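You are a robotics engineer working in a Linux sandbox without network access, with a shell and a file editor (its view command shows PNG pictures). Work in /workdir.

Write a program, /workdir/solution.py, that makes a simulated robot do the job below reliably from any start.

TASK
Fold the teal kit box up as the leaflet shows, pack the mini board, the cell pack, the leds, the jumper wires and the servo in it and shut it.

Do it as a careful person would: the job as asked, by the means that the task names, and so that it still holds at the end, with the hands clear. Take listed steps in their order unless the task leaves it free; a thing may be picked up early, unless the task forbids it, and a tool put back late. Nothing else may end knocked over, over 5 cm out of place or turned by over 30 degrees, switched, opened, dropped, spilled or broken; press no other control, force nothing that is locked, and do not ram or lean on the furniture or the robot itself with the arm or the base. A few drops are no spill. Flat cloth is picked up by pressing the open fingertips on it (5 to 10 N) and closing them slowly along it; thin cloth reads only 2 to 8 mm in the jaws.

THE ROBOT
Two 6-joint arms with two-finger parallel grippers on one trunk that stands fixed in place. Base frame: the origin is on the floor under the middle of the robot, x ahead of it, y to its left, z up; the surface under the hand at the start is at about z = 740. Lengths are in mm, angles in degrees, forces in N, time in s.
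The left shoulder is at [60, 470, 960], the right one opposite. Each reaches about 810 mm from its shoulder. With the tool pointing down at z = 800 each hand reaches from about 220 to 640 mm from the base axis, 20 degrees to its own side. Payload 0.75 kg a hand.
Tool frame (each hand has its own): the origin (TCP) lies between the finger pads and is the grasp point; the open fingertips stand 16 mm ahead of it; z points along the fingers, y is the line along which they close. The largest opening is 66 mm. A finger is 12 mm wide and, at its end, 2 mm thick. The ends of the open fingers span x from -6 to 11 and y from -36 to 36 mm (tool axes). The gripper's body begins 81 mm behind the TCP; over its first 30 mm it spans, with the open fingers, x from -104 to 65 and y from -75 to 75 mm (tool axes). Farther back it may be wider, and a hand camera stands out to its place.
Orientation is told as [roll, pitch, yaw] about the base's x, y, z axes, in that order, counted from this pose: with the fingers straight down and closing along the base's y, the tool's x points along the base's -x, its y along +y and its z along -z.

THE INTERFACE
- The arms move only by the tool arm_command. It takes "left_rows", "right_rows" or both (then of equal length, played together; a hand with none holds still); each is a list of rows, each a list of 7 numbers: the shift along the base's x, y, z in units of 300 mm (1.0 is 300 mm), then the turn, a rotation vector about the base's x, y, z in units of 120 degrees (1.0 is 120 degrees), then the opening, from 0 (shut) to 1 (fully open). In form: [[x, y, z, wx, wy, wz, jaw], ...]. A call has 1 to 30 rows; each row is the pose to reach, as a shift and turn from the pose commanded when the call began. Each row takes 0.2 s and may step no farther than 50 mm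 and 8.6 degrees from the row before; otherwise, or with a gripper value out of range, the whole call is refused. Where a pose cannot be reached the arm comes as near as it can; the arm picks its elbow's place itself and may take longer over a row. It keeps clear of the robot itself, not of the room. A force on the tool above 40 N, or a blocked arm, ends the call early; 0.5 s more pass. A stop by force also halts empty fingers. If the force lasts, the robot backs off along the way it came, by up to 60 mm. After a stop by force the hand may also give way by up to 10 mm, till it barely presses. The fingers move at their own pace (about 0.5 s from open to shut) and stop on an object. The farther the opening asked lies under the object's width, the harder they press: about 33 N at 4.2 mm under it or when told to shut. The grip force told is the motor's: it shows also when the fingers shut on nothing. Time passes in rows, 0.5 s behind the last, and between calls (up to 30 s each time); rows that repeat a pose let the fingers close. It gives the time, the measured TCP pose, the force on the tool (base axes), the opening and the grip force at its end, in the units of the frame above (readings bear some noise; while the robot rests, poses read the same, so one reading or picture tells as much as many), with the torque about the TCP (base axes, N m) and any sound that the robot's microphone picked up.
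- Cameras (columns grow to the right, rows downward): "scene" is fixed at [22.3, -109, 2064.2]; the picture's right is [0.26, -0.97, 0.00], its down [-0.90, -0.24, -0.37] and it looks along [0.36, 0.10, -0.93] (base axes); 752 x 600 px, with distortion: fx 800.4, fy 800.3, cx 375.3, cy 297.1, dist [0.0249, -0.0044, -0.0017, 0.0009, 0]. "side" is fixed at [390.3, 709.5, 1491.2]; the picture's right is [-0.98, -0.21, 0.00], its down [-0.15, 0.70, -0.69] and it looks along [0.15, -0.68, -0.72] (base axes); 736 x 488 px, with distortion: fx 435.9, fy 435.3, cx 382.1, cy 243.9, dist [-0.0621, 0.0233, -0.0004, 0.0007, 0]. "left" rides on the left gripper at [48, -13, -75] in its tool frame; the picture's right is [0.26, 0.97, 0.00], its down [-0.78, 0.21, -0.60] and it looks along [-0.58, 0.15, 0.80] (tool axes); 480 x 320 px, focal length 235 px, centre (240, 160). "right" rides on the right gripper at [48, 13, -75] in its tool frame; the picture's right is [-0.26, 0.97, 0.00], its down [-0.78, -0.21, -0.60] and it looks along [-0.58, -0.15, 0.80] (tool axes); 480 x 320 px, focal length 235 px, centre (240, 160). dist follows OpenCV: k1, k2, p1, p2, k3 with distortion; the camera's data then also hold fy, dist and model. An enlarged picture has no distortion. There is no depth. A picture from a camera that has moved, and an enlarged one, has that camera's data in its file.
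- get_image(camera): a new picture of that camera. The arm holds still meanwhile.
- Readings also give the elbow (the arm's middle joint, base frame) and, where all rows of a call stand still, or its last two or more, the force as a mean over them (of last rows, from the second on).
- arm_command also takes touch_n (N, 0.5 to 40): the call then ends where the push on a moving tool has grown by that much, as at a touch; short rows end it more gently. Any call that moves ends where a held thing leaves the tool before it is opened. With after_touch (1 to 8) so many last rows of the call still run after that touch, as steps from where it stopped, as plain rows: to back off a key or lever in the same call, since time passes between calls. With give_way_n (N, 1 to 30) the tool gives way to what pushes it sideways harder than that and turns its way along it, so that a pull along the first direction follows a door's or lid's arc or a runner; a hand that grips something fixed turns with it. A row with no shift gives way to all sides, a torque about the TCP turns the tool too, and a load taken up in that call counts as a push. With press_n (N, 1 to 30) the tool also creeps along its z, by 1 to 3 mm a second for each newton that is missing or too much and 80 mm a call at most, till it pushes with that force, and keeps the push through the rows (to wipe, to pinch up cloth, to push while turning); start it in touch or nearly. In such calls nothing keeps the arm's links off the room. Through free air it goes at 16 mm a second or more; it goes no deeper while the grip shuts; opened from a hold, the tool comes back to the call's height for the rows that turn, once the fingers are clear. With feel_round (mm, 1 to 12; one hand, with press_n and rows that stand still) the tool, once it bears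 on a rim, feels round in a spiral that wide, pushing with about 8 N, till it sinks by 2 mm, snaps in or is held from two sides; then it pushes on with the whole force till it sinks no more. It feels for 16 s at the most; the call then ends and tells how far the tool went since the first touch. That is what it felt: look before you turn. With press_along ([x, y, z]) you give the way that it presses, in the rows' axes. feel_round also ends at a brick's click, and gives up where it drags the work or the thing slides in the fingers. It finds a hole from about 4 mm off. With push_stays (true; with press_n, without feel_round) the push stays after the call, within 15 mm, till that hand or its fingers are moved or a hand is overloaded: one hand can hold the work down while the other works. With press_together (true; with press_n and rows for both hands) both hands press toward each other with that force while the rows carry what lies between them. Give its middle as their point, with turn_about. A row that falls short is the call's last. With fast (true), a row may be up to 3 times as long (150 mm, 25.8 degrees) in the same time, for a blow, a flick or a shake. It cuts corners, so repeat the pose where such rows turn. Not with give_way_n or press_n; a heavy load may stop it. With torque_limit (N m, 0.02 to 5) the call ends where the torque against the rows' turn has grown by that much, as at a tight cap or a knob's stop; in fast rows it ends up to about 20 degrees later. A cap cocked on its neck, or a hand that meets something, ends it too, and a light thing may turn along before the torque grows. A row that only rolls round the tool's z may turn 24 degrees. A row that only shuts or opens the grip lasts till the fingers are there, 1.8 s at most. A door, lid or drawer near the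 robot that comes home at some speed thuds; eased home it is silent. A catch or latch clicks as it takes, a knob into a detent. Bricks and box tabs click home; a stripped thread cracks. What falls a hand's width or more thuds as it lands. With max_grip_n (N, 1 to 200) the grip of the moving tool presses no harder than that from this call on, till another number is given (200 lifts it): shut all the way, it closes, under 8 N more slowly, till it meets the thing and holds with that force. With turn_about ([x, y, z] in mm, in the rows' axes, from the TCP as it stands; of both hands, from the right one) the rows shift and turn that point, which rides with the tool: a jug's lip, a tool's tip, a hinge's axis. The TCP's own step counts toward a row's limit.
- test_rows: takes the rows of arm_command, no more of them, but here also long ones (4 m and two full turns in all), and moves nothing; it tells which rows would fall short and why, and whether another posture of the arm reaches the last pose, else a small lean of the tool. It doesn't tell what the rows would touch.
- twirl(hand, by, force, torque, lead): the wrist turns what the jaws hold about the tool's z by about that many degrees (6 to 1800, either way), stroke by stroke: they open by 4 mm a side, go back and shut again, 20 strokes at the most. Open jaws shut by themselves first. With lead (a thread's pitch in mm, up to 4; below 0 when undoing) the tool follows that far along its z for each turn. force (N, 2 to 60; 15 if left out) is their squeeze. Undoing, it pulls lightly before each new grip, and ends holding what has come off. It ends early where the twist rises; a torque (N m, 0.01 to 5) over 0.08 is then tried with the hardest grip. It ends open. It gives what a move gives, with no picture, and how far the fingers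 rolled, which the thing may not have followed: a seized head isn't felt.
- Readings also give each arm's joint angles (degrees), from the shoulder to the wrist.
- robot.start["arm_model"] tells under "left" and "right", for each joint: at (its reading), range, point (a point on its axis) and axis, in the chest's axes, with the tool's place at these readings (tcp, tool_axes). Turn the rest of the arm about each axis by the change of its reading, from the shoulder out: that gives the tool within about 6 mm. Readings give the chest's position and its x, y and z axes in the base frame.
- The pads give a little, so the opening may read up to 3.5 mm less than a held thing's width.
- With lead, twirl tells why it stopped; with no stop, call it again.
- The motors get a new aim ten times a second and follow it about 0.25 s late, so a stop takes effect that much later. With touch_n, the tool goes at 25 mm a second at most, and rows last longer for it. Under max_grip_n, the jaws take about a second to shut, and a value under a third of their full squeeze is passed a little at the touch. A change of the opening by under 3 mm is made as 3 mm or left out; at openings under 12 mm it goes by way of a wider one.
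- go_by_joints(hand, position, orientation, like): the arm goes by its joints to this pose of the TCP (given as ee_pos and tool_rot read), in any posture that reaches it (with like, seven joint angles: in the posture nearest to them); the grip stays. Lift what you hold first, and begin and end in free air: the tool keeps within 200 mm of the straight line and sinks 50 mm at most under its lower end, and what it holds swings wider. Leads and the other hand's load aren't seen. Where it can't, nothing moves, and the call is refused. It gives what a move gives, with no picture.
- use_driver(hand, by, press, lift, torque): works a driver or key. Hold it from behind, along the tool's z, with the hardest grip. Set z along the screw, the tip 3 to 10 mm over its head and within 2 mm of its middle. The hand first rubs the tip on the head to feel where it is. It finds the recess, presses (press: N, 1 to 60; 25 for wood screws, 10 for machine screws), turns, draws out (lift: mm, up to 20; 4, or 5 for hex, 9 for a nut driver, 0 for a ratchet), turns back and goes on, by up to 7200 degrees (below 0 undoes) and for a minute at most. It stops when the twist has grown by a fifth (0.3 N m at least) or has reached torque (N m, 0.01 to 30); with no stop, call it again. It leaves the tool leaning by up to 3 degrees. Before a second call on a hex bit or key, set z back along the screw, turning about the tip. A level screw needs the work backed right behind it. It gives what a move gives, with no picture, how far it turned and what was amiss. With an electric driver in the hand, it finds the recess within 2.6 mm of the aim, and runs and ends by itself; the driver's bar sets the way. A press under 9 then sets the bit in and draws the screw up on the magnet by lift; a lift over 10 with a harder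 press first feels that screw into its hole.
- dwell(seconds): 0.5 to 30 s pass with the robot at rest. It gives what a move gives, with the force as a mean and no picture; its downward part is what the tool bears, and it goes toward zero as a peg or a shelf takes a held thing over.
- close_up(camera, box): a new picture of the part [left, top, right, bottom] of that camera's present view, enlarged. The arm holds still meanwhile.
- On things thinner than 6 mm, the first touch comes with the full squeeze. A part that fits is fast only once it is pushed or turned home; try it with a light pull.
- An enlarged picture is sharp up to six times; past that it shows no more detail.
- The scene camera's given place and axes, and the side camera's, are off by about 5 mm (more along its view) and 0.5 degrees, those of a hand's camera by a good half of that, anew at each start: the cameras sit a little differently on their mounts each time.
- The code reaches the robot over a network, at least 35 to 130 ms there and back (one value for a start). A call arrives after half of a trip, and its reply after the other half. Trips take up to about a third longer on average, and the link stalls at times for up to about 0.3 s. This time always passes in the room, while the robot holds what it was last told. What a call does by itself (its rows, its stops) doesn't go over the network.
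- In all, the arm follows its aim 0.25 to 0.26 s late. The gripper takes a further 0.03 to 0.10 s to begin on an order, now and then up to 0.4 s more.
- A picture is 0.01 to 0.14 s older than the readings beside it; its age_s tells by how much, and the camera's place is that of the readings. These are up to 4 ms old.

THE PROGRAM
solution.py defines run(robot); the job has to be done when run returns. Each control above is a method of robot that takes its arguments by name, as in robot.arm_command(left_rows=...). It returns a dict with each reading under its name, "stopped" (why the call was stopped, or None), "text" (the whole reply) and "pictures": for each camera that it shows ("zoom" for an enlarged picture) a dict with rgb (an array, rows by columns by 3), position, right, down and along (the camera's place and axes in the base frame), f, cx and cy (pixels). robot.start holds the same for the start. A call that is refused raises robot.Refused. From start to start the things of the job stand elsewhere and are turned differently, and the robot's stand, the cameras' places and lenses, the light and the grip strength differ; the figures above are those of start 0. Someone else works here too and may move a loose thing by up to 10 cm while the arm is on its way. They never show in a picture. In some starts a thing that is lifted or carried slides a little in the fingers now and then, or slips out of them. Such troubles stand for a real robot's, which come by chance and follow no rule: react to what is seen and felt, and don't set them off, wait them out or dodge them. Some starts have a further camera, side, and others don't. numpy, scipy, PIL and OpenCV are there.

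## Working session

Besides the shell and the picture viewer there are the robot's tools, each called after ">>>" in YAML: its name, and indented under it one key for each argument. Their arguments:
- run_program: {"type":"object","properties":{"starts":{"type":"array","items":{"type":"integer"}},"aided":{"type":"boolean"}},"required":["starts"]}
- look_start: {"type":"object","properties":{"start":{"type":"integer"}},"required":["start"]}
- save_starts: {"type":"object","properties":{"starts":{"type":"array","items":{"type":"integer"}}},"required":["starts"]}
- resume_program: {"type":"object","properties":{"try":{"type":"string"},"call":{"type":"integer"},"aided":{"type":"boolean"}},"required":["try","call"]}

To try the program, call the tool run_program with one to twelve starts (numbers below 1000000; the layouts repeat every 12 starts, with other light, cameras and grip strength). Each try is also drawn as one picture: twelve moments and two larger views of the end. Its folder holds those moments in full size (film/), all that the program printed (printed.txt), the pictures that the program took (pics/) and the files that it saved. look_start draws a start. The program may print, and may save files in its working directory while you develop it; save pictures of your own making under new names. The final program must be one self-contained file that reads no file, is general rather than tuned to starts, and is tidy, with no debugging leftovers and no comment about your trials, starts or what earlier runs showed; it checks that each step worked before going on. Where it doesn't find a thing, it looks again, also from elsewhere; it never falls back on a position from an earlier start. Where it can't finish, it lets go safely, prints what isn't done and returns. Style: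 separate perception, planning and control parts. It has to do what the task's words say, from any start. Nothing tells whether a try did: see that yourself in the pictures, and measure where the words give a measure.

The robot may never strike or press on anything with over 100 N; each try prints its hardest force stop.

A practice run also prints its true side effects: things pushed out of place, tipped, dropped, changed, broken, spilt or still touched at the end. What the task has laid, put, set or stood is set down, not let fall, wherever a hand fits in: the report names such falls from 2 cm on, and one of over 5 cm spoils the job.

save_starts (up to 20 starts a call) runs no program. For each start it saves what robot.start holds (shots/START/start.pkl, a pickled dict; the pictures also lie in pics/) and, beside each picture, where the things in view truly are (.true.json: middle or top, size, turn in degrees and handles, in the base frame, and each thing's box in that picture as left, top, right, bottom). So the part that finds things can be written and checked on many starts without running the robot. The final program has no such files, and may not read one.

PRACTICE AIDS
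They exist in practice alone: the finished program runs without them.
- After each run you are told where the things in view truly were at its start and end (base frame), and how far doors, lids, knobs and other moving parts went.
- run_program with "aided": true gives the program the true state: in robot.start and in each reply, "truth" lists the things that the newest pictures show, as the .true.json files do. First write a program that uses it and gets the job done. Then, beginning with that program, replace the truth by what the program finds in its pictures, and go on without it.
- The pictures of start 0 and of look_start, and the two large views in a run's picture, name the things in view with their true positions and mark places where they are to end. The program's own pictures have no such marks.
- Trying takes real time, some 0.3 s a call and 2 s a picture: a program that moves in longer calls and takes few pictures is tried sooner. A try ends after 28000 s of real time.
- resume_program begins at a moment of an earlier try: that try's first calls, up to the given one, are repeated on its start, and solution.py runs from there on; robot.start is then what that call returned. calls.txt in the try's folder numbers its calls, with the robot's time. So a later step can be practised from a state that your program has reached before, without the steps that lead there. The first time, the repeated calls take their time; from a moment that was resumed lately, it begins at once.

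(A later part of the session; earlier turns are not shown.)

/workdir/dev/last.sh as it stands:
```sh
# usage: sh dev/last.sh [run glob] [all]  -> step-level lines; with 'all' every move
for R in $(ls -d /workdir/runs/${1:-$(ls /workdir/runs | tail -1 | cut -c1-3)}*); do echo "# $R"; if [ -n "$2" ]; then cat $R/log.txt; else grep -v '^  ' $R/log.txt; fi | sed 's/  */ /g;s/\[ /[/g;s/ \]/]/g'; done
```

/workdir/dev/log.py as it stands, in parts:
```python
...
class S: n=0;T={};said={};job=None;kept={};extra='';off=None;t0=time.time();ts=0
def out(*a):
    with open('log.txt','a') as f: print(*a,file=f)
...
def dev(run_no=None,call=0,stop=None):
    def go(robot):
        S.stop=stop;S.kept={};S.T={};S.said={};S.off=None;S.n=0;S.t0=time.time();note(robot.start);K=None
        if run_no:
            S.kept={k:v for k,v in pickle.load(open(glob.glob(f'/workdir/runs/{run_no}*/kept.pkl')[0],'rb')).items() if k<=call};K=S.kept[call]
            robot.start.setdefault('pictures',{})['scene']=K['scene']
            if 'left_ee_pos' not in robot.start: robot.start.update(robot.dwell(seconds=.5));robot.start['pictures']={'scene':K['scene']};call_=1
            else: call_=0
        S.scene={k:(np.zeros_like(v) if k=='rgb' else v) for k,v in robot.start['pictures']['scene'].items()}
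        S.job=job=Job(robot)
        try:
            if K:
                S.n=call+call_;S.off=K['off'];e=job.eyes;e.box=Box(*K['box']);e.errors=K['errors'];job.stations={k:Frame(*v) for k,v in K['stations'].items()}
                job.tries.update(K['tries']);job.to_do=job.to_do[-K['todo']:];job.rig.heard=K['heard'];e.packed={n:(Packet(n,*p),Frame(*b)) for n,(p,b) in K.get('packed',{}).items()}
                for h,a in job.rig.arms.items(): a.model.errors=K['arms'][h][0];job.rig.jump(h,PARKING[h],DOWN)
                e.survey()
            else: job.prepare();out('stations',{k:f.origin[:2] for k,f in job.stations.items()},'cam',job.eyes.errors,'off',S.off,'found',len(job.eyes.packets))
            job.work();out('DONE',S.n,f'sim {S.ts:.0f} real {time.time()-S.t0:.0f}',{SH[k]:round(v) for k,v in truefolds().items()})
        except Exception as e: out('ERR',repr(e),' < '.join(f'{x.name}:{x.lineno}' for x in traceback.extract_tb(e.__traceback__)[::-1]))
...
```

```bash
cd /workdir; sh dev/last.sh 047 | grep -v '^cal' | cut -c1-170 | sed 's/ (sim.*//' | awk '{ if ($1=="==") {printf "\n%s", $0} else {printf " | %s", $0} }' | sed 's/look \[[^]]*\] [-0-9.]* //g'
```

```text
 | # /workdir/runs/047_start0 | stations {'near wall': array([436.9, 18.4]), 'far wall': array([396.9, 15.4]), 'front': array([396.9, 13.4]), 'lid': array([406.9, -131.6])} cam [-0.1 0. 0.1] off [9.9 1.
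== 54 put the mini board aside
== 69 put the servo aside
== 84 move the box for the near wall
== 106 fold the near wall | !! fold the near wall: stopped in row 1 (right hand): the force on the tool passed its limit at 40 N (the readings are from after the stop); the commanded pose is now the | 136 q0.96 err [-0.3 0.4 0.4] NW=90 nfe=-39 nbe=-38
== 138 move the box for the far wall
== 158 fold the far wall | 192 q0.88 err [-0.5 0.1 -0.] FAR=88 ffe=-39 fbe=-39
== 192 fold the near back ear | 208 q0.77 err [0.3 -0.2 0.2] NW=81 FAR=88 nbe=88
== 210 move the box for the front
== 226 fold the far back ear | 242 q0.72 err [-0.1 -0.2 0.7] NW=81 FAR=83 fbe=88
== 242 fold the near front ear | 258 q0.66 err [-0.1 0.4 0.7] NW=80 FAR=83 nfe=87
== 258 fold the far front ear | 274 q0.64 err [0.2 -0.3 0.5] NW=80 FAR=78 ffe=89
== 274 crease the wall's top | 292 q0.67 err [-0.5 -0.3 0.8] WT=50(48)
== 292 fold the front wall | 336 q0.88 err [-0.5 -0.1 0.6] NW=90 FAR=90 FW=90 WT=50(89) IW=90
== 338 move the box for the lid
== 347 fold the near wing | 371 q0.95 err [-0.9 0.3 0.4] nwg=89
== 371 fold the far wing | 394 q0.92 err [-0.9 -0.3 -0.2] fwg=91(89)
== 394 crease the tuck | 412 q0.93 err [-0.4 -0.4 -0.1] TK=45
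== 412 fold the back wall | 426 q0.85 err [-0.6 -0.9 0.1] BW=27(-0) LID=1(12)
== 428 pack the mini board
== 447 pack the leds
== 465 pack the servo
== 483 pack the cell pack
== 498 pack the cell pack
== 516 pack the jumper wires | !! scene sees jumper wires None None None None
== 536 shut the lid | 560 q0.90 err [-0.5 -0.8 -0.1] fbe=87(91) BW=89 LID=91(94) | DONE 560 sim 858 real 505 {'NW': 90, 'nfe': 90, 'FW': 90, 'nbe': 90, 'WT': 91, 'BW': 88, 'IW': 88, 'FAR': 90, 'ffe': 90, 'TK': 85, 'LID': 94, 'nwg': 88, 'fbe': 91, 'fwg': | # /workdir/runs/047_start105 | stations {'near wall': array([404.4, 15.4]), 'far wall': array([364.4, 12.4]), 'front': array([364.4, 10.4]), 'lid': array([374.4, -134.6])} cam [-0.1 -0.4 -5.3] off [-16
== 54 put the servo aside | !! scene sees servo None None None None | !! put the servo aside: the servo is no longer where it was
== 65 move the box for the near wall
== 85 fold the near wall | 122 q0.94 err [0.7 1. -0.3] NW=86 nfe=-38 nbe=-37
== 124 move the box for the far wall
== 142 fold the far wall | 177 q0.87 err [0.4 0.1 0.4] FAR=90 ffe=-41(-40) fbe=-27(-38)
== 177 fold the near back ear | 193 q0.90 err [0.8 0.6 0.5] NW=84 FAR=90 nbe=89 fbe=-27(-38)
== 193 fold the far back ear | 209 q0.91 err [0.1 -0.3 -0.4] NW=84 FAR=83 fbe=90
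== 209 fold the near front ear | 225 q0.90 err [1. 0.2 -0.4] NW=79 FAR=83 nfe=91(90)
== 225 fold the far front ear | 241 q0.90 err [0.6 0.6 -0.4] NW=79 FAR=81 ffe=87
== 241 crease the wall's top | 259 q0.91 err [0.8 0.1 -0.3] WT=48
== 259 fold the front wall | 301 q0.64 err [-0. 0.8 0.] NW=91 FAR=90 FW=90 WT=-0(92) IW=90(88)
== 303 move the box for the lid
== 312 fold the near wing | 342 q0.62 err [1.9 0.4 0.2] nwg=1
== 342 fold the near wing | 373 q0.75 err [1.8 0.6 -0.2] nwg=96
== 373 fold the far wing | 401 q0.88 err [2.7 0.1 0.1] fwg=102
== 401 crease the tuck | 419 q0.92 err [2.1 0.6 0.2] TK=48
== 419 fold the back wall | 433 q0.86 err [2.7 0.6 0.1] BW=28(-0) LID=0(11)
== 435 pack the leds
== 453 pack the servo
== 471 pack the mini board
== 489 pack the cell pack | !! pack the cell pack: the cell pack is not in the fingers
== 503 pack the jumper wires
== 521 pack the cell pack
== 539 shut the lid | 563 q0.61 err [2.6 1.6 0.5] BW=89 LID=91(94) | DONE 563 sim 927 real 525 {'NW': 90, 'BW': 88, 'nbe': 90, 'FW': 90, 'nfe': 90, 'FAR': 90, 'WT': 91, 'fbe': 90, 'IW': 89, 'nwg': 95, 'LID': 94, 'fwg': 100, 'ffe': 90, 'TK' | # /workdir/runs/047_start11 | stations {'near wall': array([427.6, 3.9]), 'far wall': array([387.6, 0.9]), 'front': array([387.6, -1.1]), 'lid': array([397.6, -146.1])} cam [0.3 -0.3 10.] off [7.5 -12
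== 54 put the leds aside
== 69 put the cell pack aside
== 84 put the mini board aside
== 99 move the box for the near wall
== 121 fold the near wall | 152 q0.83 err [0.3 0.1 0.9] NW=86 nfe=-39 nbe=-27(-38)
== 154 put the mini board aside | !! put the mini board aside: the mini board is not in the fingers
== 165 move the box for the far wall
== 183 fold the far wall | 217 q0.77 err [-0.1 0.7 0.4] FAR=88 ffe=-38 nbe=-27(-38) fbe=-38
== 217 fold the near back ear | 233 q0.76 err [-0.8 0.8 0.4] NW=79 FAR=87 nbe=86
== 233 fold the far back ear | 249 q0.72 err [-0.5 0.5 0.6] NW=80 FAR=82 fbe=88
== 249 fold the near front ear | 265 q0.76 err [-0.8 0.5 0.5] NW=79 FAR=82 nfe=91
== 265 fold the far front ear | 281 q0.73 err [-0.7 0.1 0.7] NW=80 FAR=77 ffe=88
== 281 crease the wall's top | 299 q0.76 err [-0.4 0.4 0.9] WT=46
== 301 move the box for the front
== 324 fold the front wall | !! fold the front wall: go_by_joints was refused: it found no way there; nothing moved | ERR Trouble('the box does not look as it should') look:430 < look:50 < take:88 < take:74 < work:74 < go:93 | # /workdir/runs/047_start2 | stations {'near wall': array([424.9, 10.6]), 'far wall': array([384.9, 7.6]), 'front': array([384.9, 5.6]), 'lid': array([394.9, -139.4])} cam [0.1 0. -3.9] off [1.6 -8.4
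== 54 move the box for the near wall
== 82 fold the near wall | 113 q0.94 err [0.3 -0.7 -0.5] NW=88 nfe=-40 nbe=-40
== 115 move the box for the far wall
== 135 fold the far wall | 169 q0.91 err [0.9 -0.8 0.1] FAR=87 ffe=-39 fbe=-39
== 169 fold the near back ear | 185 q0.88 err [0.7 -0.7 0.1] NW=83 FAR=87 nbe=89
== 185 fold the far back ear | 201 q0.89 err [0.2 -0.2 -0.8] NW=83 FAR=83 fbe=86
== 203 move the box for the front
== 219 fold the near front ear | 235 q0.67 err [0.5 -0.1 0.] NW=79 FAR=83 nfe=88
== 235 fold the far front ear | 251 q0.67 err [0.2 -0.8 0.] NW=79 FAR=79 ffe=87
== 251 crease the wall's top | 269 q0.71 err [0.6 0. 0.] WT=48(46)
== 271 move the box for the front
== 289 fold the front wall | 331 q0.77 err [0.9 -0.9 0.1] NW=89 FAR=89 FW=58(52) WT=0(53) IW=90(60)
== 331 fold the front wall | !! fold the front wall: stopped in row 2 (right hand): the force on the tool passed its limit at 40 N (the readings are from after the stop); the commanded pose is now th | 355 q0.76 err [-0.1 -0.8 -0.6] NW=89 FAR=88 FW=58(52) WT=-0(52) IW=90(57)
== 357 move the box for the front
== 375 fold the front wall | 413 q0.78 err [0. -0.5 0.1] NW=89 FAR=89 FW=58(52) WT=0(50) IW=90(60)
== 415 move the box for the front
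== 431 fold the front wall | !! fold the front wall: stopped in row 3 (left hand): the force on the tool passed its limit at 40 N (the readings are from after the stop); the commanded pose is now the | 468 q0.76 err [0.1 -0.7 -0.4] NW=90 FAR=89 FW=59(52) WT=0(56) IW=90(60)
== 470 move the box for the front
== 487 fold the front wall | !! fold the front wall: stopped in row 2 (right hand): the force on the tool passed its limit at 42 N (the readings are from after the stop); the commanded pose is now th | 516 q0.78 err [0.1 -0.3 0.] NW=89 FAR=88 FW=59(52) WT=-0(54) IW=90(58)
== 518 move the box for the front
== 535 fold the front wall | !! fold the front wall: stopped in row 8 (right hand): the force on the tool passed its limit at 40 N (the readings are from after the stop); the commanded pose is now th | 549 q0.77 err [0.5 -0.6 -0.7] NW=88 FAR=88 FW=57(50) WT=0(54) IW=90(58)
== 549 fold the front wall | ERR Trouble('could not fold the front wall') take:80 < take:74 < work:74 < go:93
```

```bash
cd /workdir && f(){ sh dev/last.sh 047_start$1 all | sed -n "/== $2 /,/== $3 /p" | cut -c1-190 | sed 's/STOP:stopped in row/STOP/'; }; f 2 289 357; f 11 324 999 | tail -32; f 0 292 338 | tail -28;  f 105 259 303 | tail -26
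```

```text
== 289 fold the front wall (sim 431 real 271)
 290 press:23 L -2,40,97 e -2,-2,-3 F -3,5,2 | 
 291 look [386.8 5.4] 1.4 q0.66 err [0.2 -0.2 -0.7] 
 292 press:27 L -2,40,15 e -2,-2,-1 F 1,-1,2 | 
 293 press:28 L -3,40,4 e -3,-2,0 F -2,4,29 | box(386,12,0 y2 t0) 
 294 look [388.3 3.1] 1.4 q0.66 err [0.7 -0.5 -0.7] 
 295 fold_front:278 R -4,-186,74 e -4,-0,-3 F -3,-1,2 | 
 296 fold_front:283 R 0,-153,130 e 0,-1,-3 F 5,4,-2 | FW=39 
 297 square_walls:263 R -74,-37,42 e -1,-2,-2 F -1,-3,2 | 
 298 square_walls:264 R -58,-35,43 e -2,0,-1 F -6,-5,2 | NW=92 nfe=88 
 299 square_walls:265 R -72,-47,132 e 1,-2,-2 F 0,1,-2 | NW=89 nfe=86 
 300 square_walls:263 R 81,-39,52 e 9,-4,8 F -2,-5,8 | FAR=69 
 301 square_walls:264 R 69,-39,56 e 12,-4,12 F 5,-0,5 | FAR=82 
 302 square_walls:265 R 71,-46,131 e -2,-1,-3 F 0,0,-3 | FAR=76 
 303 fold_front:286 R -2,-138,69 e -2,3,-0 F -4,-3,2 | FW=46 WT=49 
 304 fold_front:291 R -1,-111,72 e -1,2,-1 F -5,-3,2 | FW=60 WT=56 
 305 fold_front:291 R -1,-88,69 e -1,1,-2 F -3,-4,2 | FW=73 nfe=88 WT=60 IW=4 
 306 fold_front:291 R 0,-64,62 e 0,1,-1 F -4,-6,5 w57.1 | FW=90 nfe=90 WT=58 ffe=105 
 307 fold_front:291 R 1,-60,54 e 2,-0,1 F -4,-8,6 | nfe=93 WT=74 IW=10 ffe=111 
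 308 fold_front:291 R 2,-60,47 e 3,-0,3 F -3,-8,10 | nfe=95 WT=82 IW=20 ffe=108 
 309 fold_front:291 R 3,-60,44 e 4,1,10 F -7,-12,18 w43.7 | nfe=99 WT=64 IW=52 ffe=105 
 312 fold_front:291 R -0,-68,21 e 0,-1,-1 F -2,-6,4 | nfe=90 WT=97 IW=55 ffe=90 STOP 2 (right hand): the held thing left the tool;
 315 seat_tabs:301 R 2,-69,21 e 2,-2,1 F -3,-12,3 | box(388,12,0 y2 t0) IW=63 STOP 3 (right hand): the held thing left the tool;
 316 seat_tabs:301 R 2,-72,22 e 2,4,1 F 5,6,-3 w21.8 | WT=89 IW=75 
 317 seat_tabs:301 R 2,-73,22 e 2,2,1 F 6,2,-2 w18.0 | WT=82 IW=85 
 318 seat_tabs:301 R 2,-73,24 e 2,2,2 F 7,1,-3 w16.6 | WT=78 IW=90 
 319 seat_tabs:301 R 1,-73,24 e 1,2,2 F 5,-1,-1 w16.3 | 
 320 seat_tabs:301 R 0,-74,25 e 0,4,3 F -3,-9,4 w16.6 | 
 321 seat_tabs:301 R -3,-73,17 e -3,2,-2 F 1,3,1 | WT=82 IW=84 
 322 seat_tabs:301 R -2,-76,18 e -2,2,-1 F 3,8,-2 w13.2 | WT=71 IW=103 
 323 seat_tabs:301 R -1,-79,81 e -1,-2,-4 F 4,7,-2 | 
 324 seat_tabs:305 R 0,-77,65 e 0,-0,4 F -2,-3,36 | 
 325 seat_tabs:306 R -1,-77,82 e -1,-0,-3 F -1,-1,-3 | 
 326 take:87 L -3,41,5 e 0,0,-0 F -0,3,8 | 
 327 take:87 L -4,41,165 e -2,0,-5 F -0,-0,-3 | FW=52 nfe=87 WT=53 IW=60 FAR=88 ffe=86 
 329 take:87 R -1,-78,167 e -1,-1,-3 F 0,-1,-3 | 
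331 look [389.6 2.7] 1.2 q0.77 err [0.9 -0.9 0.1] NW=89 FAR=89 FW=58(52) WT=0(53) IW=90(60)
== 331 fold the front wall (sim 501 real 306)
 332 press:23 L -1,42,99 e -1,-0,-1 F -4,5,0 | 
 333 look [389.6 2.8] 1.2 q0.77 err [1. -0.8 0.1] FW=58(52) WT=0(53) IW=90(60)
 334 press:27 L -2,43,14 e -2,1,-2 F 1,-0,2 | 
 335 press:28 L -3,42,4 e -3,0,0 F -3,6,29 | box(388,10,0 y1 t0) 
 336 look [390.7 1.] 1.2 q0.76 err [1.1 -0.6 0.1] FW=58(51) WT=0(53) IW=90(60)
 337 fold_front:278 R -3,-185,74 e -3,1,-3 F -5,-2,2 | 
 338 fold_front:283 R 0,-153,129 e 1,-1,-3 F 5,5,-2 | 
 339 square_walls:263 R -74,-36,42 e -2,-1,-2 F -3,-3,1 | FW=49 WT=56 
 340 square_walls:264 R -59,-36,43 e -3,-1,-1 F -6,-5,2 | NW=92 nfe=89 
 341 square_walls:265 R -74,-46,131 e -1,-1,-3 F 0,0,-3 | NW=89 nfe=86 
 342 square_walls:263 R 71,-37,40 e -1,-2,-4 F -5,-5,3 | 
 343 square_walls:264 R 59,-36,39 e 3,-1,-5 F 11,8,-4 | FW=47 FAR=92 ffe=88 
 344 square_walls:265 R 75,-45,131 e 2,-0,-3 F 0,-1,-3 | FAR=88 ffe=86 
 345 fold_front:286 R -2,-138,69 e -2,3,-1 F -4,-3,3 | 
 346 fold_front:291 R -2,-110,70 e -2,3,-3 F -4,-3,1 | 
 347 fold_front:291 R -0,-89,74 e -0,0,3 F -10,-11,14 | FW=63 WT=54 
 348 fold_front:291 R 2,-62,82 e 0,0,0 F -0,-3,4 | box(390,10,0 y2 t0) FW=91 nfe=100 WT=52 IW=57 ffe=100 STOP 2 (right hand): the force on the tool passed 
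!! fold the front wall: stopped in row 2 (right hand): the force on the tool passed its limit at 40 N (the readings are from after the stop); the commanded pose is now the measured one
 349 let_go:97 L 2,70,73 e 4,-3,5 F 5,-3,-3 | nfe=90 ffe=90 
 350 let_go:97 R 6,-114,134 e 4,1,5 F 5,2,-3 | box(390,33,0 y2 t0) FW=52 ffe=86 
 351 take:87 L 2,69,175 e 3,-3,5 F 0,0,-3 | nfe=87 
 353 take:87 R 5,-114,176 e 3,1,6 F -1,1,-3 | 
355 look [391.6 23.8] 1.5 q0.76 err [-0.1 -0.8 -0.6] NW=89 FAR=88 FW=58(52) WT=-0(52) IW=90(57)
== 357 move the box for the front (sim 548 real 331)
== 324 fold the front wall (sim 501 real 298)
 325 press:23 L -1,40,100 e -1,-2,-0 F -5,5,1 | 
 326 look [391.7 -0.8] 2.2 q0.96 err [0.2 0.1 0.5] 
 327 press:27 L -1,40,13 e -1,-2,-3 F -0,0,1 | 
 328 press:28 L 0,38,6 e 0,-4,2 F 0,1,28 | box(386,10,0 y2 t0) 
 329 look [392.9 -2.4] 2.2 q0.92 err [-0.6 0.5 0.5] 
 330 fold_front:278 R -2,-186,75 e -2,0,-3 F -4,-1,1 | 
 331 fold_front:283 R -2,-153,130 e -2,-1,-2 F 7,3,-2 | FW=39 
 332 square_walls:263 R -73,-37,43 e -1,-2,-1 F -1,-1,2 | 
 333 square_walls:264 R -60,-36,42 e -4,-1,-2 F -7,-5,3 | NW=92 
 334 square_walls:265 R -74,-48,132 e -1,-3,-2 F -1,1,-3 | NW=87 
 335 square_walls:263 R 73,-35,42 e 0,-0,-2 F -1,-2,2 | FAR=80 
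 336 square_walls:264 R 59,-38,38 e 2,-3,-6 F 12,8,-6 | FAR=92 
 337 square_walls:265 R 73,-46,132 e 1,-1,-2 F -1,0,-3 | FAR=88 
 338 fold_front:286 R -1,-140,69 e -1,1,-1 F -6,-3,2 | FW=44 WT=52 
 339 fold_front:291 R -1,-114,72 e -1,-1,-1 F -5,-4,2 | FW=58 WT=57 
 340 fold_front:291 R -2,-90,70 e -2,-1,-1 F -4,-4,2 | FW=70 WT=62 IW=2 
 341 fold_front:291 R -1,-65,63 e -1,0,0 F -6,-8,5 w57.0 | FW=90 WT=54 ffe=90 
 342 fold_front:291 R 1,-62,51 e 2,-2,-2 F -8,-11,8 | nfe=93 WT=76 IW=7 ffe=92 
 343 fold_front:291 R 1,-61,41 e 2,-2,-2 F -5,-8,6 w49.0 | NW=89 WT=91 IW=12 
 344 fold_front:291 R 2,-64,34 e 3,-3,1 F -5,-10,9 | WT=98 IW=25 
 347 fold_front:291 R 4,-69,24 e 4,-2,1 F -2,-6,6 | nfe=91 IW=51 ffe=91 STOP 2 (right hand): the held thing left the tool;
 349 seat_tabs:301 R 4,-73,20 e 4,-6,0 F 2,2,3 | IW=61 STOP 3 (right hand): the held thing left the tool;
!! fold the front wall: go_by_joints was refused: it found no way there; nothing moved
 350 let_go:97 L 15,55,99 e 17,-13,29 F 5,-5,-1 | FAR=90 
 351 let_go:97 R -4,-81,89 e 8,-15,-0 F 1,1,-3 | box(381,-6,51 y0 t12) FW=89 WT=96 IW=58 BW=2 
 352 take:87 L 16,54,200 e 18,-14,30 F -1,0,-3 | 
 354 take:87 R -3,-81,167 e 9,-15,-3 F -0,-0,-3 | box(381,-14,115 y0 t22) nfe=90 
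ERR Trouble('the box does not look as it should') look:430 < look:50 < take:88 < take:74 < work:74 < go:93
 302 square_walls:265 R -71,-45,131 e 1,0,-3 F 1,0,-2 | 
 303 square_walls:263 R 73,-35,42 e 0,-0,-2 F 1,0,1 | FAR=79 
 304 square_walls:264 R 59,-36,39 e 2,-1,-5 F 12,6,-4 | FW=39 FAR=92 
 305 square_walls:265 R 73,-43,128 e 0,2,-6 F 1,0,-4 | nfe=87 FAR=88 
 306 fold_front:286 R -0,-139,70 e -0,3,0 F -5,-4,2 | NW=90 FW=46 WT=50 
 307 fold_front:291 R -1,-111,72 e -1,2,-1 F -4,-3,2 | FW=62 WT=56 
 308 fold_front:291 R -1,-88,70 e -1,1,-1 F -4,-4,2 | nfe=89 FW=74 WT=60 
 309 fold_front:291 R -0,-66,63 e -0,-1,0 F -5,-8,5 w57.3 | nfe=90 FW=90 WT=56 
 310 fold_front:291 R 1,-62,53 e 2,-2,0 F -6,-10,6 | WT=78 IW=8 
 311 fold_front:291 R 2,-62,44 e 3,-2,-0 F -3,-7,6 | WT=94 IW=13 
 314 fold_front:291 R 1,-65,33 e 2,-3,-1 F -3,-6,7 | WT=98 IW=31 STOP 2 (right hand): the held thing left the tool;
 317 fold_front:291 R 2,-69,23 e 3,-2,-0 F -3,-7,7 | IW=55 STOP 2 (right hand): the held thing left the tool;
 320 seat_tabs:301 R 3,-69,21 e 2,-2,1 F -3,-11,3 | box(397,9,0 y2 t0) IW=62 STOP 3 (right hand): the held thing left the tool;
 321 seat_tabs:301 R 3,-74,22 e 2,2,1 F 6,5,-2 w16.5 | WT=74 IW=96 
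 322 seat_tabs:301 R 3,-77,23 e 3,-2,2 F 4,-2,-2 w8.4 | WT=69 IW=111 
 323 seat_tabs:301 R 2,-76,23 e 2,-1,1 F 6,-1,-1 w8.7 | 
 324 seat_tabs:301 R 3,-76,23 e 3,-1,2 F 7,-1,1 w9.9 | 
 325 seat_tabs:301 R 3,-78,23 e 2,1,1 F -2,-9,2 w8.4 | WT=75 IW=105 
 326 seat_tabs:301 R -1,-77,15 e -1,-2,-4 F 1,2,1 | WT=77 IW=102 
 327 seat_tabs:301 R -1,-78,15 e -1,0,-4 F 4,8,-7 w8.4 | 
 328 seat_tabs:301 R -3,-80,81 e -3,-3,-4 F 1,1,-3 | 
 329 seat_tabs:305 R -1,-77,64 e -1,-0,3 F -6,-4,32 | WT=88 IW=91 ffe=90 heard:click, click
 330 seat_tabs:306 R -2,-79,81 e -2,-2,-4 F 0,-1,-4 | 
 331 take:87 L -2,41,5 e -0,0,1 F -2,3,6 | 
 332 take:87 L -2,42,167 e -0,1,-3 F 1,1,-3 | 
 334 take:87 R -1,-78,165 e -1,-1,-5 F -1,0,-3 | 
336 look [406.4 10.6] 1.1 q0.88 err [-0.5 -0.1 0.6] NW=90 FAR=90 FW=90 WT=50(89) IW=90
== 338 move the box for the lid (sim 511 real 306)
 271 square_walls:264 R 61,-40,39 e 5,-5,-5 F 13,7,-6 | FAR=92 ffe=88 
 272 square_walls:265 R 72,-46,128 e -0,-1,-6 F 1,1,-4 | 
 273 fold_front:286 R -2,-139,69 e -2,3,-0 F -4,-3,2 | FW=45 FAR=90 WT=51 
 274 fold_front:291 R -1,-112,71 e -1,1,-2 F -4,-3,3 | FW=60 WT=56 
 275 fold_front:291 R -0,-88,70 e -0,1,-1 F -5,-4,2 | FW=73 WT=60 IW=2 
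 276 fold_front:291 R 0,-64,62 e 0,1,-0 F -4,-7,4 w57.2 | FW=90 nfe=92 WT=56 ffe=90 
 277 fold_front:291 R 0,-61,52 e 0,-1,-1 F -4,-7,5 w52.8 | NW=88 WT=77 IW=5 
 278 fold_front:291 R -0,-61,42 e 1,-2,-2 F -4,-8,5 | NW=90 WT=94 IW=9 
 279 fold_front:291 R 1,-63,34 e 2,-1,1 F -3,-8,8 | WT=98 IW=24 
 282 fold_front:291 R 3,-68,23 e 3,-1,0 F 0,-4,6 | box(392,7,0 y3 t0) nfe=90 WT=96 IW=52 STOP 2 (right hand): the held thing left the tool;
 285 seat_tabs:301 R 3,-71,20 e 3,-4,-0 F -4,-11,2 | IW=61 STOP 3 (right hand): the held thing left the tool;
 286 seat_tabs:301 R 3,-74,21 e 3,2,1 F 8,5,-4 w20.5 | WT=85 IW=79 
 287 seat_tabs:301 R 3,-77,22 e 3,-1,1 F 7,-1,-1 w14.3 | NW=88 WT=73 IW=99 
 288 seat_tabs:301 R 4,-79,23 e 4,-3,1 F 5,-4,1 w9.0 | WT=71 IW=109 
 289 seat_tabs:301 R 3,-78,22 e 3,-2,1 F 5,-3,0 w10.1 | 
 290 seat_tabs:301 R 3,-80,22 e 3,-1,0 F -2,-8,1 w8.8 | WT=78 IW=102 
 291 seat_tabs:301 R -1,-76,17 e -1,-1,-2 F 0,1,2 | IW=101 
 292 seat_tabs:301 R -0,-80,16 e -0,-2,-3 F 2,3,1 w8.8 | WT=80 
 293 seat_tabs:301 R -2,-79,80 e -2,-2,-5 F 3,5,-3 | IW=99 
 294 seat_tabs:305 R -0,-77,61 e -0,-0,-0 F 1,1,31 | WT=91 IW=88 heard:click, click
 295 seat_tabs:306 R -0,-78,81 e -0,-1,-4 F -0,-0,-3 | 
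 296 take:87 L -2,39,8 e -0,-0,-0 F -4,5,6 | 
 297 take:87 L -3,40,166 e -1,1,-4 F -0,1,-2 | 
 299 take:87 R -1,-77,166 e -1,0,-4 F 1,0,-3 | 
301 look [376. 9.2] 3.4 q0.64 err [-0. 0.8 0.] NW=91 FAR=90 FW=90 WT=-0(92) IW=90(88)
== 303 move the box for the lid (sim 492 real 292)
```

```bash
cd /workdir && grep -n "left the tool" runs/047_start11/calls.txt runs/047_start0/calls.txt | cut -c1-700 | head; sed -n 345,352p runs/047_start11/calls.txt | cut -c1-300; grep -n -B3 -A12 "left the tool" old/src_v1/*control*.py dev/x.py dev/fold.py | head -60
```

```text
345 544.1 s arm_command
346 545.5 s go_by_joints
347 546.4 s go_by_joints
348 547.8 s arm_command
349 550.2 s arm_command
350 552.1 s arm_command
351 553.5 s arm_command
352 556.3 s go_by_joints
old/src_v1/c_control.py-163-            arm.told, arm.aim, arm.wanted, arm.drag = part[done - 1]
old/src_v1/c_control.py-164-            if stopped:
old/src_v1/c_control.py-165-                arm.told = arm.setpoint(arm.q, np.array([0, 1, 1, 0, 0, 0]), np.zeros(3))
old/src_v1/c_control.py:166:        if stopped and "left the tool" not in stopped or "out of reach" in reply["text"]:
old/src_v1/c_control.py-167-            for h in rows:
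old/src_v1/c_control.py-168-                self.arms[h].adopt()
old/src_v1/c_control.py-169-            raise Trouble(stopped or "out of reach")
old/src_v1/c_control.py-170-        return done
old/src_v1/c_control.py-171-
old/src_v1/c_control.py-172-    def shift(self, hand, by, **how):
old/src_v1/c_control.py-173-        self.move(**{hand: Aim(self.arms[hand].aim.tip + by)}, **how)
old/src_v1/c_control.py-174-
```

```bash
cd /workdir && f(){ sh dev/last.sh 047_start$1 all | sed -n "/== $2 /,/== $3 /p" | cut -c1-170 | sed 's/STOP:stopped in row/STOP/'; }; f 0 106 138 | tail -14; f 105 312 401 | grep -v 'press\|take\|  *look'; f 105 54 65;  f 105 489 503; f 11 154 165; f 0 516 536
```

```text
 123 press:28 L 51,31,4 e 1,-1,0 F -2,1,23 | box(429,14,0 y0 t0) 
 124 look [438.3 15.7] 0.2 q0.98 err [-0.7 0. 0.7] 
 125 fold_over:139 R -113,-50,10 e 4,-3,-1 F -6,-6,2 | 
 126 fold_over:140 R -43,-48,36 e -1,-2,-3 F -10,-7,8 | NW=142 nfe=-14 nbe=-14 
 127 fold_over:146 R -39,-48,32 e -3,-3,0 F -14,-11,22 w31.2 | NW=148 nfe=-29 nbe=-29 
 128 fold_over:146 R -36,-48,24 e -3,-2,-2 F -11,-6,22 | NW=161 nfe=-77 nbe=-77 
 129 fold_over:146 R -35,-48,24 e 0,0,0 F 0,1,5 | box(431,15,0 y1 t0) NW=160 nfe=-76 nbe=-76 STOP 1 (right hand): the force on the tool passed 
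!! fold the near wall: stopped in row 1 (right hand): the force on the tool passed its limit at 40 N (the readings are from after the stop); the commanded pose is now the
 130 let_go:97 L 62,57,73 e 4,-2,4 F 7,-6,-2 | nfe=-69 nbe=-70 
 131 let_go:97 R -46,-61,95 e 3,4,3 F 4,7,-3 | box(450,14,1 y4 t0) NW=90 nfe=-39 nbe=-39 
 132 take:87 L 62,58,175 e 5,-2,5 F 0,-1,-2 | 
 134 take:87 R -45,-60,175 e 4,5,5 F -1,0,-3 | 
136 look [459.7 16.] 3.9 q0.96 err [-0.3 0.4 0.4] NW=90 nfe=-39 nbe=-38
== 138 move the box for the far wall (sim 169 real 123)
== 312 fold the near wing (sim 510 real 299)
 318 lift_edge:100 L -113,220,14 e -2,2,-1 F 1,0,2 | 
 319 lift_edge:101 L -114,223,1 e -3,5,-3 F -2,3,8 | 
 320 lift_edge:105 L -111,221,1 e -7,3,-3 F -11,9,5 | 
 321 lift_edge:107 L -111,221,2 e 0,-0,0 F -12,4,7 R 44,208,2 e -1,2,-1 F 7,-1,26 | 
 322 lift_edge:112 L -74,232,34 e 23,11,-2 F 0,0,-4 | 
 323 lift_edge:115 L -110,219,26 e -1,1,-2 F 1,-1,3 R 43,208,1 e -2,2,-1 F 0,0,21 | 
 324 lift_edge:100 L -111,218,77 e -2,0,-3 F -1,0,-3 | 
 325 lift_edge:100 L -111,221,14 e 0,3,-1 F 1,-1,3 | 
 326 lift_edge:101 L -113,224,1 e -2,6,-4 F -2,3,8 | 
 327 lift_edge:105 L -111,221,1 e -7,3,-3 F -12,10,6 | 
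 328 lift_edge:107 L -111,221,1 e 0,0,-0 F -14,5,4 R 44,208,2 e -1,2,-1 F 9,-1,28 | 
 329 lift_edge:112 L -72,235,33 e 25,13,-2 F -0,1,-3 | 
 330 lift_edge:115 L -110,220,25 e -1,2,-3 F -2,6,2 R 44,208,2 e -1,2,-1 F 1,0,20 | 
 331 fold_over:139 L -110,247,10 e -6,0,1 F -13,11,15 | 
 332 fold_over:140 L -38,253,28 e 6,7,-6 F -4,5,1 | 
 333 fold_over:146 L -36,252,14 e 0,6,-7 F -3,3,3 | 
 334 fold_over:146 L -35,252,9 e -2,7,-1 F -11,15,23 | 
 335 fold_over:147 L -73,245,41 e -0,-1,-1 F 3,-4,-3 | 
 336 fold_over:148 L -74,245,83 e -2,-1,-2 F -0,-0,-3 | 
== 342 fold the near wing (sim 560 real 323)
 348 lift_edge:100 L -112,221,14 e -1,3,-1 F -1,0,1 | 
 349 lift_edge:101 L -112,220,9 e -1,2,4 F -4,6,17 | 
 350 lift_edge:105 L -111,219,8 e -7,1,4 F -13,11,16 | 
 351 lift_edge:107 L -106,220,9 e 5,1,1 F -9,5,6 R 46,207,1 e 1,1,-2 F 4,-3,25 | 
 352 lift_edge:112 L -71,232,43 e 21,11,0 F -1,0,-3 | nwg=6 
 353 lift_edge:115 L -109,219,35 e -0,1,-1 F 0,-1,2 R 45,207,2 e 0,1,-1 F -2,-3,21 | 
 354 lift_edge:100 L -110,219,77 e -1,1,-3 F -0,1,-4 | 
 355 lift_edge:100 L -112,220,14 e -1,2,-1 F 1,-1,1 | 
 356 lift_edge:101 L -112,222,8 e -1,4,4 F -4,7,19 | 
 357 lift_edge:105 L -111,219,9 e -6,1,4 F -12,13,17 | 
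 358 lift_edge:107 L -104,222,9 e 7,2,0 F -9,5,3 R 46,207,1 e 1,1,-2 F 9,-1,25 | 
 359 lift_edge:112 L -80,224,45 e 10,2,1 F -7,1,-1 | nwg=60 
 360 lift_edge:115 L -110,219,35 e -0,1,-2 F 1,-1,2 R 46,207,2 e 1,1,-1 F -3,-3,19 | nwg=28 
 361 fold_over:139 L -109,247,10 e -4,1,1 F -11,10,15 | 
 362 fold_over:140 L -45,247,29 e -1,1,-5 F -8,2,4 | nwg=145 
 363 fold_over:146 L -41,248,20 e -2,2,-5 F -6,3,5 w31.2 | nwg=160 
 364 fold_over:146 L -38,248,14 e -4,2,-1 F -10,9,17 w31.7 | nwg=172 
 365 fold_over:146 L -39,247,14 e -5,1,5 F -15,17,31 | 
 366 fold_over:147 L -73,246,41 e -0,-1,-1 F 3,-3,-3 | nwg=95 
 367 fold_over:148 L -74,246,83 e -1,0,-2 F -1,1,-2 | 
== 373 fold the far wing (sim 612 real 348)
 380 lift_edge:100 L 108,218,13 e -3,-1,-2 F 2,-2,2 | 
 381 lift_edge:101 L 109,218,8 e -2,-1,4 F -10,9,13 | 
 382 lift_edge:105 L 105,219,7 e 1,-0,3 F 12,-5,3 | 
 383 lift_edge:107 L 104,218,7 e -1,-0,0 F 14,-3,3 R -42,208,2 e 3,2,-1 F -5,-3,23 | 
 384 lift_edge:112 L 92,219,40 e 2,0,-1 F 18,-6,3 | fwg=41 
 385 lift_edge:115 L 109,220,30 e -0,2,-3 F -11,8,1 R -43,207,1 e 2,1,-2 F -1,-4,20 | fwg=16 
 386 fold_over:139 L 108,248,9 e 3,2,2 F 11,-5,0 | 
 387 fold_over:140 L 37,248,23 e -7,2,-10 F 7,-4,-2 | fwg=158 
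 388 fold_over:146 L 35,248,14 e -0,3,-2 F 3,1,14 | fwg=172 
 389 fold_over:146 L 35,248,13 e 2,3,4 F -0,4,21 | 
 390 fold_over:146 L 35,248,14 e 2,3,5 F -2,5,23 | 
 391 fold_over:146 L 35,248,14 e 2,3,5 F -2,6,27 | 
 392 fold_over:146 L 35,248,14 e 1,3,5 F -1,5,26 | 
 393 fold_over:146 L 35,249,14 e 2,3,5 F -1,6,30 | 
 394 fold_over:147 L 71,248,38 e -1,2,-2 F -6,5,2 | fwg=101 
 395 fold_over:148 L 71,247,80 e -1,1,-5 F 0,-0,-3 | 
== 401 crease the tuck (sim 655 real 370)
== 54 put the servo aside (sim 54 real 51)
 55 hover:34 R -147,-189,57 e -1,-0,-3 F 0,1,3 | 
 hand sees servo [3.9 -16.4] -1 0.4 [44. 36. 18.]
 57 hover:34 R -149,-206,58 e -1,-1,-2 F 5,4,-3 | 
!! scene sees servo None None None None
!! put the servo aside: the servo is no longer where it was
 60 let_go:97 R -149,-206,127 e -1,0,-1 F 0,1,-4 | 
 61 take:87 R -149,-206,168 e -0,1,-2 F 0,1,-3 | 
 63 look [380.1 7.5] 20.4 q0.90 err [-0. -0. 0.] 
== 65 move the box for the near wall (sim 71 real 63)
== 489 pack the cell pack (sim 806 real 456)
 490 hover:34 R 41,-162,98 e -4,-2,-5 F -2,-2,2 | 
 hand sees cell pack [0.4 0.9] 0 0.7 [54. 32. 16.]
 492 carry:69 R 43,-147,4 e -1,-2,-1 F 1,-1,2 | 
 493 carry:70 R 45,-144,5 e -0,-2,-1 F -5,-2,1 | 
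 494 carry:71 R 45,-143,5 e 0,-1,-1 F -3,-2,2 w31.0 | 
 497 carry:74 R 45,-30,80 e 0,-2,-3 F -5,-3,0 | STOP 13 (right hand): the held thing left the tool
!! pack the cell pack: the cell pack is not in the fingers
 498 let_go:97 R 45,-30,146 e -0,-0,-4 F 1,0,-3 | 
 499 take:87 R 45,-30,166 e -0,-0,-4 F 1,1,-3 | 
 501 look [377.9 -129.7] 0.7 q0.93 err [2.8 0.8 0.2] LID=0(11)
== 503 pack the jumper wires (sim 827 real 468)
== 154 put the mini board aside (sim 202 real 140)
 155 hover:34 R 114,-252,60 e -1,5,0 F 1,1,2 | 
 hand sees mini board [-1.4 1.3] 0 1.0 [72. 44. 17.]
 157 carry:69 R 116,-241,13 e 2,1,8 F -0,-2,9 | 
 158 carry:70 R 118,-241,13 e 7,2,11 F 8,3,4 | 
 159 carry:71 R 116,-240,14 e 5,3,12 F 4,2,6 | 
!! put the mini board aside: the mini board is not in the fingers
 160 let_go:97 R 111,-240,79 e -3,0,-4 F -1,-0,-4 | 
 161 take:87 R 111,-240,163 e -4,0,-7 F 0,-1,-4 | 
 163 look [433.7 -0.7] 0.5 q0.82 err [0.2 0.2 0.9] nbe=-27(-38)
== 165 move the box for the far wall (sim 217 real 150)
== 516 pack the jumper wires (sim 789 real 463)
 517 hover:34 R 257,-95,56 e -1,1,1 F 1,0,1 | 
 hand sees jumper wires [1.9 -2.] 0 1.5 [70. 30. 16.]
 519 carry:69 R 272,-95,9 e 0,1,2 F -10,-4,2 | 
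 520 carry:70 R 272,-94,7 e 1,2,2 F -3,1,8 | 
 521 carry:71 R 274,-101,7 e 3,-5,1 F -0,1,6 w28.2 | 
 522 carry:74 R 11,36,77 e -1,-0,-4 F 6,5,-2 w28.2 | 
 523 look [416. -117.2] 1.4 q0.90 err [0. -0.9 -0.1] LID=1(12)
 524 set_down:88 R 9,35,18 e -2,-1,-2 F -3,-2,3 w28.2 | 
 525 set_down:90 R 12,37,9 e -2,0,-2 F -5,-3,3 w28.2 | 
 526 set_down:91 R 13,38,10 e 0,1,-1 F -2,-2,1 | 
 527 set_down:92 R 11,5,61 e -1,0,-4 F 4,3,-2 | 
 528 hover:34 R 11,5,71 e -1,0,-4 F -1,0,-4 | 
 529 hover:34 R 10,24,76 e -2,1,-2 F -6,-4,1 | 
!! scene sees jumper wires None None None None
 532 take:87 R 9,24,166 e -3,0,-4 F -0,1,-4 | 
 534 look [415.8 -117.3] 1.4 q0.90 err [-0.1 -1. -0.1] LID=1(12)
== 536 shut the lid (sim 817 real 481)
```

```bash
cd /workdir
cat > solution.py <<'E'
import sys; sys.path.insert(0,'/workdir/dev')
import log
from log import *
def _go(s,hand,pose,q,_o=Rig._go_by_joints):
    if 'left the tool' in (S.last.get('stopped') or ''):
        a=s.arms[hand];out('   told-read',hand,pose[0]-a.read_pose[0],'F',a.force);return
    _o(s,hand,pose,q)
Rig._go_by_joints=_go
def _c(s,control,_o=Rig.call,**k):
    r=_o(s,control,**k);S.last=r
    if r.get('stopped'): out('TEXT',r['text'])
    return r
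Rig.call=_c;S.last={}
run=dev('047_start11',324,stop='move the box for the lid')
E
sed -i "s#/workdir/runs/{run_no}\*/kept.pkl#/workdir/runs/{run_no}*/kept.pkl#" dev/log.py; ls runs | tail -5
```

```text
046_start117
047_start0
047_start105
047_start11
047_start2
```

>>> resume_program:
  try: "047_start11"
  call: 324
  aided: true

```text
start 11: the program ran to its end; ended at 575 s after 44 calls; force stops 0; side effects: none; picture: runs/048_start11/film.png
truly, at the start (base frame, mm): teal kit box middle [472.0, 147.0, 741.0], turned -18.0 degrees; mini board middle [519.0, -233.0, 748.0], turned 2.0 degrees; teal kit box inside top [473.0, 148.0, 743.0], turned -18.0 degrees; cell pack middle [499.0, -135.0, 748.0], turned 92.0 degrees; leds middle [392.0, -205.0, 748.0], turned 14.0 degrees; jumper wires middle [671.0, -125.0, 748.0], turned 53.0 degrees; servo middle [617.0, -213.0, 749.0], turned 166.0 degrees; teal kit box left front ear middle [324.0, 83.0, 741.0], turned to -0.0 degrees (shut 90.0, open 0.0); teal kit box left side middle [358.0, 185.0, 741.0], turned to 0.0 degrees (shut 90.0, open 0.0); teal kit box front wall middle [437.0, 42.0, 741.0], turned to -0.0 degrees (shut 90.0, open 0.0); teal kit box wall top middle [427.0, 11.0, 741.0], turned to -0.0 degrees (shut 90.0, open 0.0); teal kit box left back ear middle [392.0, 287.0, 741.0], turned to 0.0 degrees (shut 90.0, open 0.0); teal kit box inner wall middle [417.0, -19.0, 741.0], turned to -0.0 degrees (shut 90.0, open 0.0); teal kit box back wall middle [508.0, 252.0, 741.0], turned to -0.0 degrees (shut 90.0, open 0.0); teal kit box right front ear middle [553.0, 7.0, 741.0], turned to -0.0 degrees (shut 90.0, open 0.0); teal kit box right side middle [587.0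, 109.0, 741.0], turned to -0.0 degrees (shut 90.0, open 0.0)
truly, at the end (base frame, mm): teal kit box middle [388.0, -1.0, 741.0], turned 1.0 degrees; mini board middle [566.0, -199.0, 748.0], turned 89.0 degrees; teal kit box inside top [388.0, 0.0, 743.0], turned 1.0 degrees; cell pack middle [500.0, -300.0, 748.0], turned 0.0 degrees; leds middle [389.0, -258.0, 748.0], turned 0.0 degrees; jumper wires middle [671.0, -125.0, 748.0], turned 53.0 degrees; servo middle [617.0, -213.0, 749.0], turned 166.0 degrees; green keycap middle [395.0, 592.0, 746.0], turned -88.0 degrees; purple keycap middle [395.0, 542.0, 746.0], turned -92.0 degrees; orange keycap middle [395.0, 492.0, 746.0], turned -87.0 degrees; white keycap middle [447.0, 592.0, 746.0], turned -96.0 degrees; blue keycap middle [447.0, 542.0, 746.0], turned -94.0 degrees; red keycap middle [447.0, 492.0, 746.0], turned -90.0 degrees; pink keycap middle [499.0, 592.0, 746.0], turned -89.0 degrees; yellow keycap middle [499.0, 542.0, 746.0], turned -83.0 degrees; keypad case middle [495.0, 712.0, 757.0], turned -90.0 degrees
truly, parts that move: teal kit box left front ear turns from 90 (shut) to 0 (open) degrees: -0 at the start, -78.8 to 171.3 on the way, 89.6 at the end; teal kit box left side turns from 90 (shut) to 0 (open) degrees: 0 at the start, 0 to 161.6 on the way, 89.7 at the end; teal kit box front wall turns from 90 (shut) to 0 (open) degrees: -0 at the start, -0.1 to 90.5 on the way, 89.6 at the end; teal kit box wall top turns from 90 (shut) to 0 (open) degrees: -0 at the start, -0.2 to 98.3 on the way, 80.4 at the end; teal kit box left back ear turns from 90 (shut) to 0 (open) degrees: 0 at the start, -78.8 to 165.7 on the way, 85.7 at the end; teal kit box inner wall turns from 90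 (shut) to 0 (open) degrees: -0 at the start, -0.9 to 110 on the way, 98.8 at the end; teal kit box back wall turns from 90 (shut) to 0 (open) degrees: -0 at the start, -0.3 to 2.1 on the way, 0 at the end; teal kit box right front ear turns from 90 (shut) to 0 (open) degrees: -0 at the start, -77.7 to 168.1 on the way, 89.6 at the end
```

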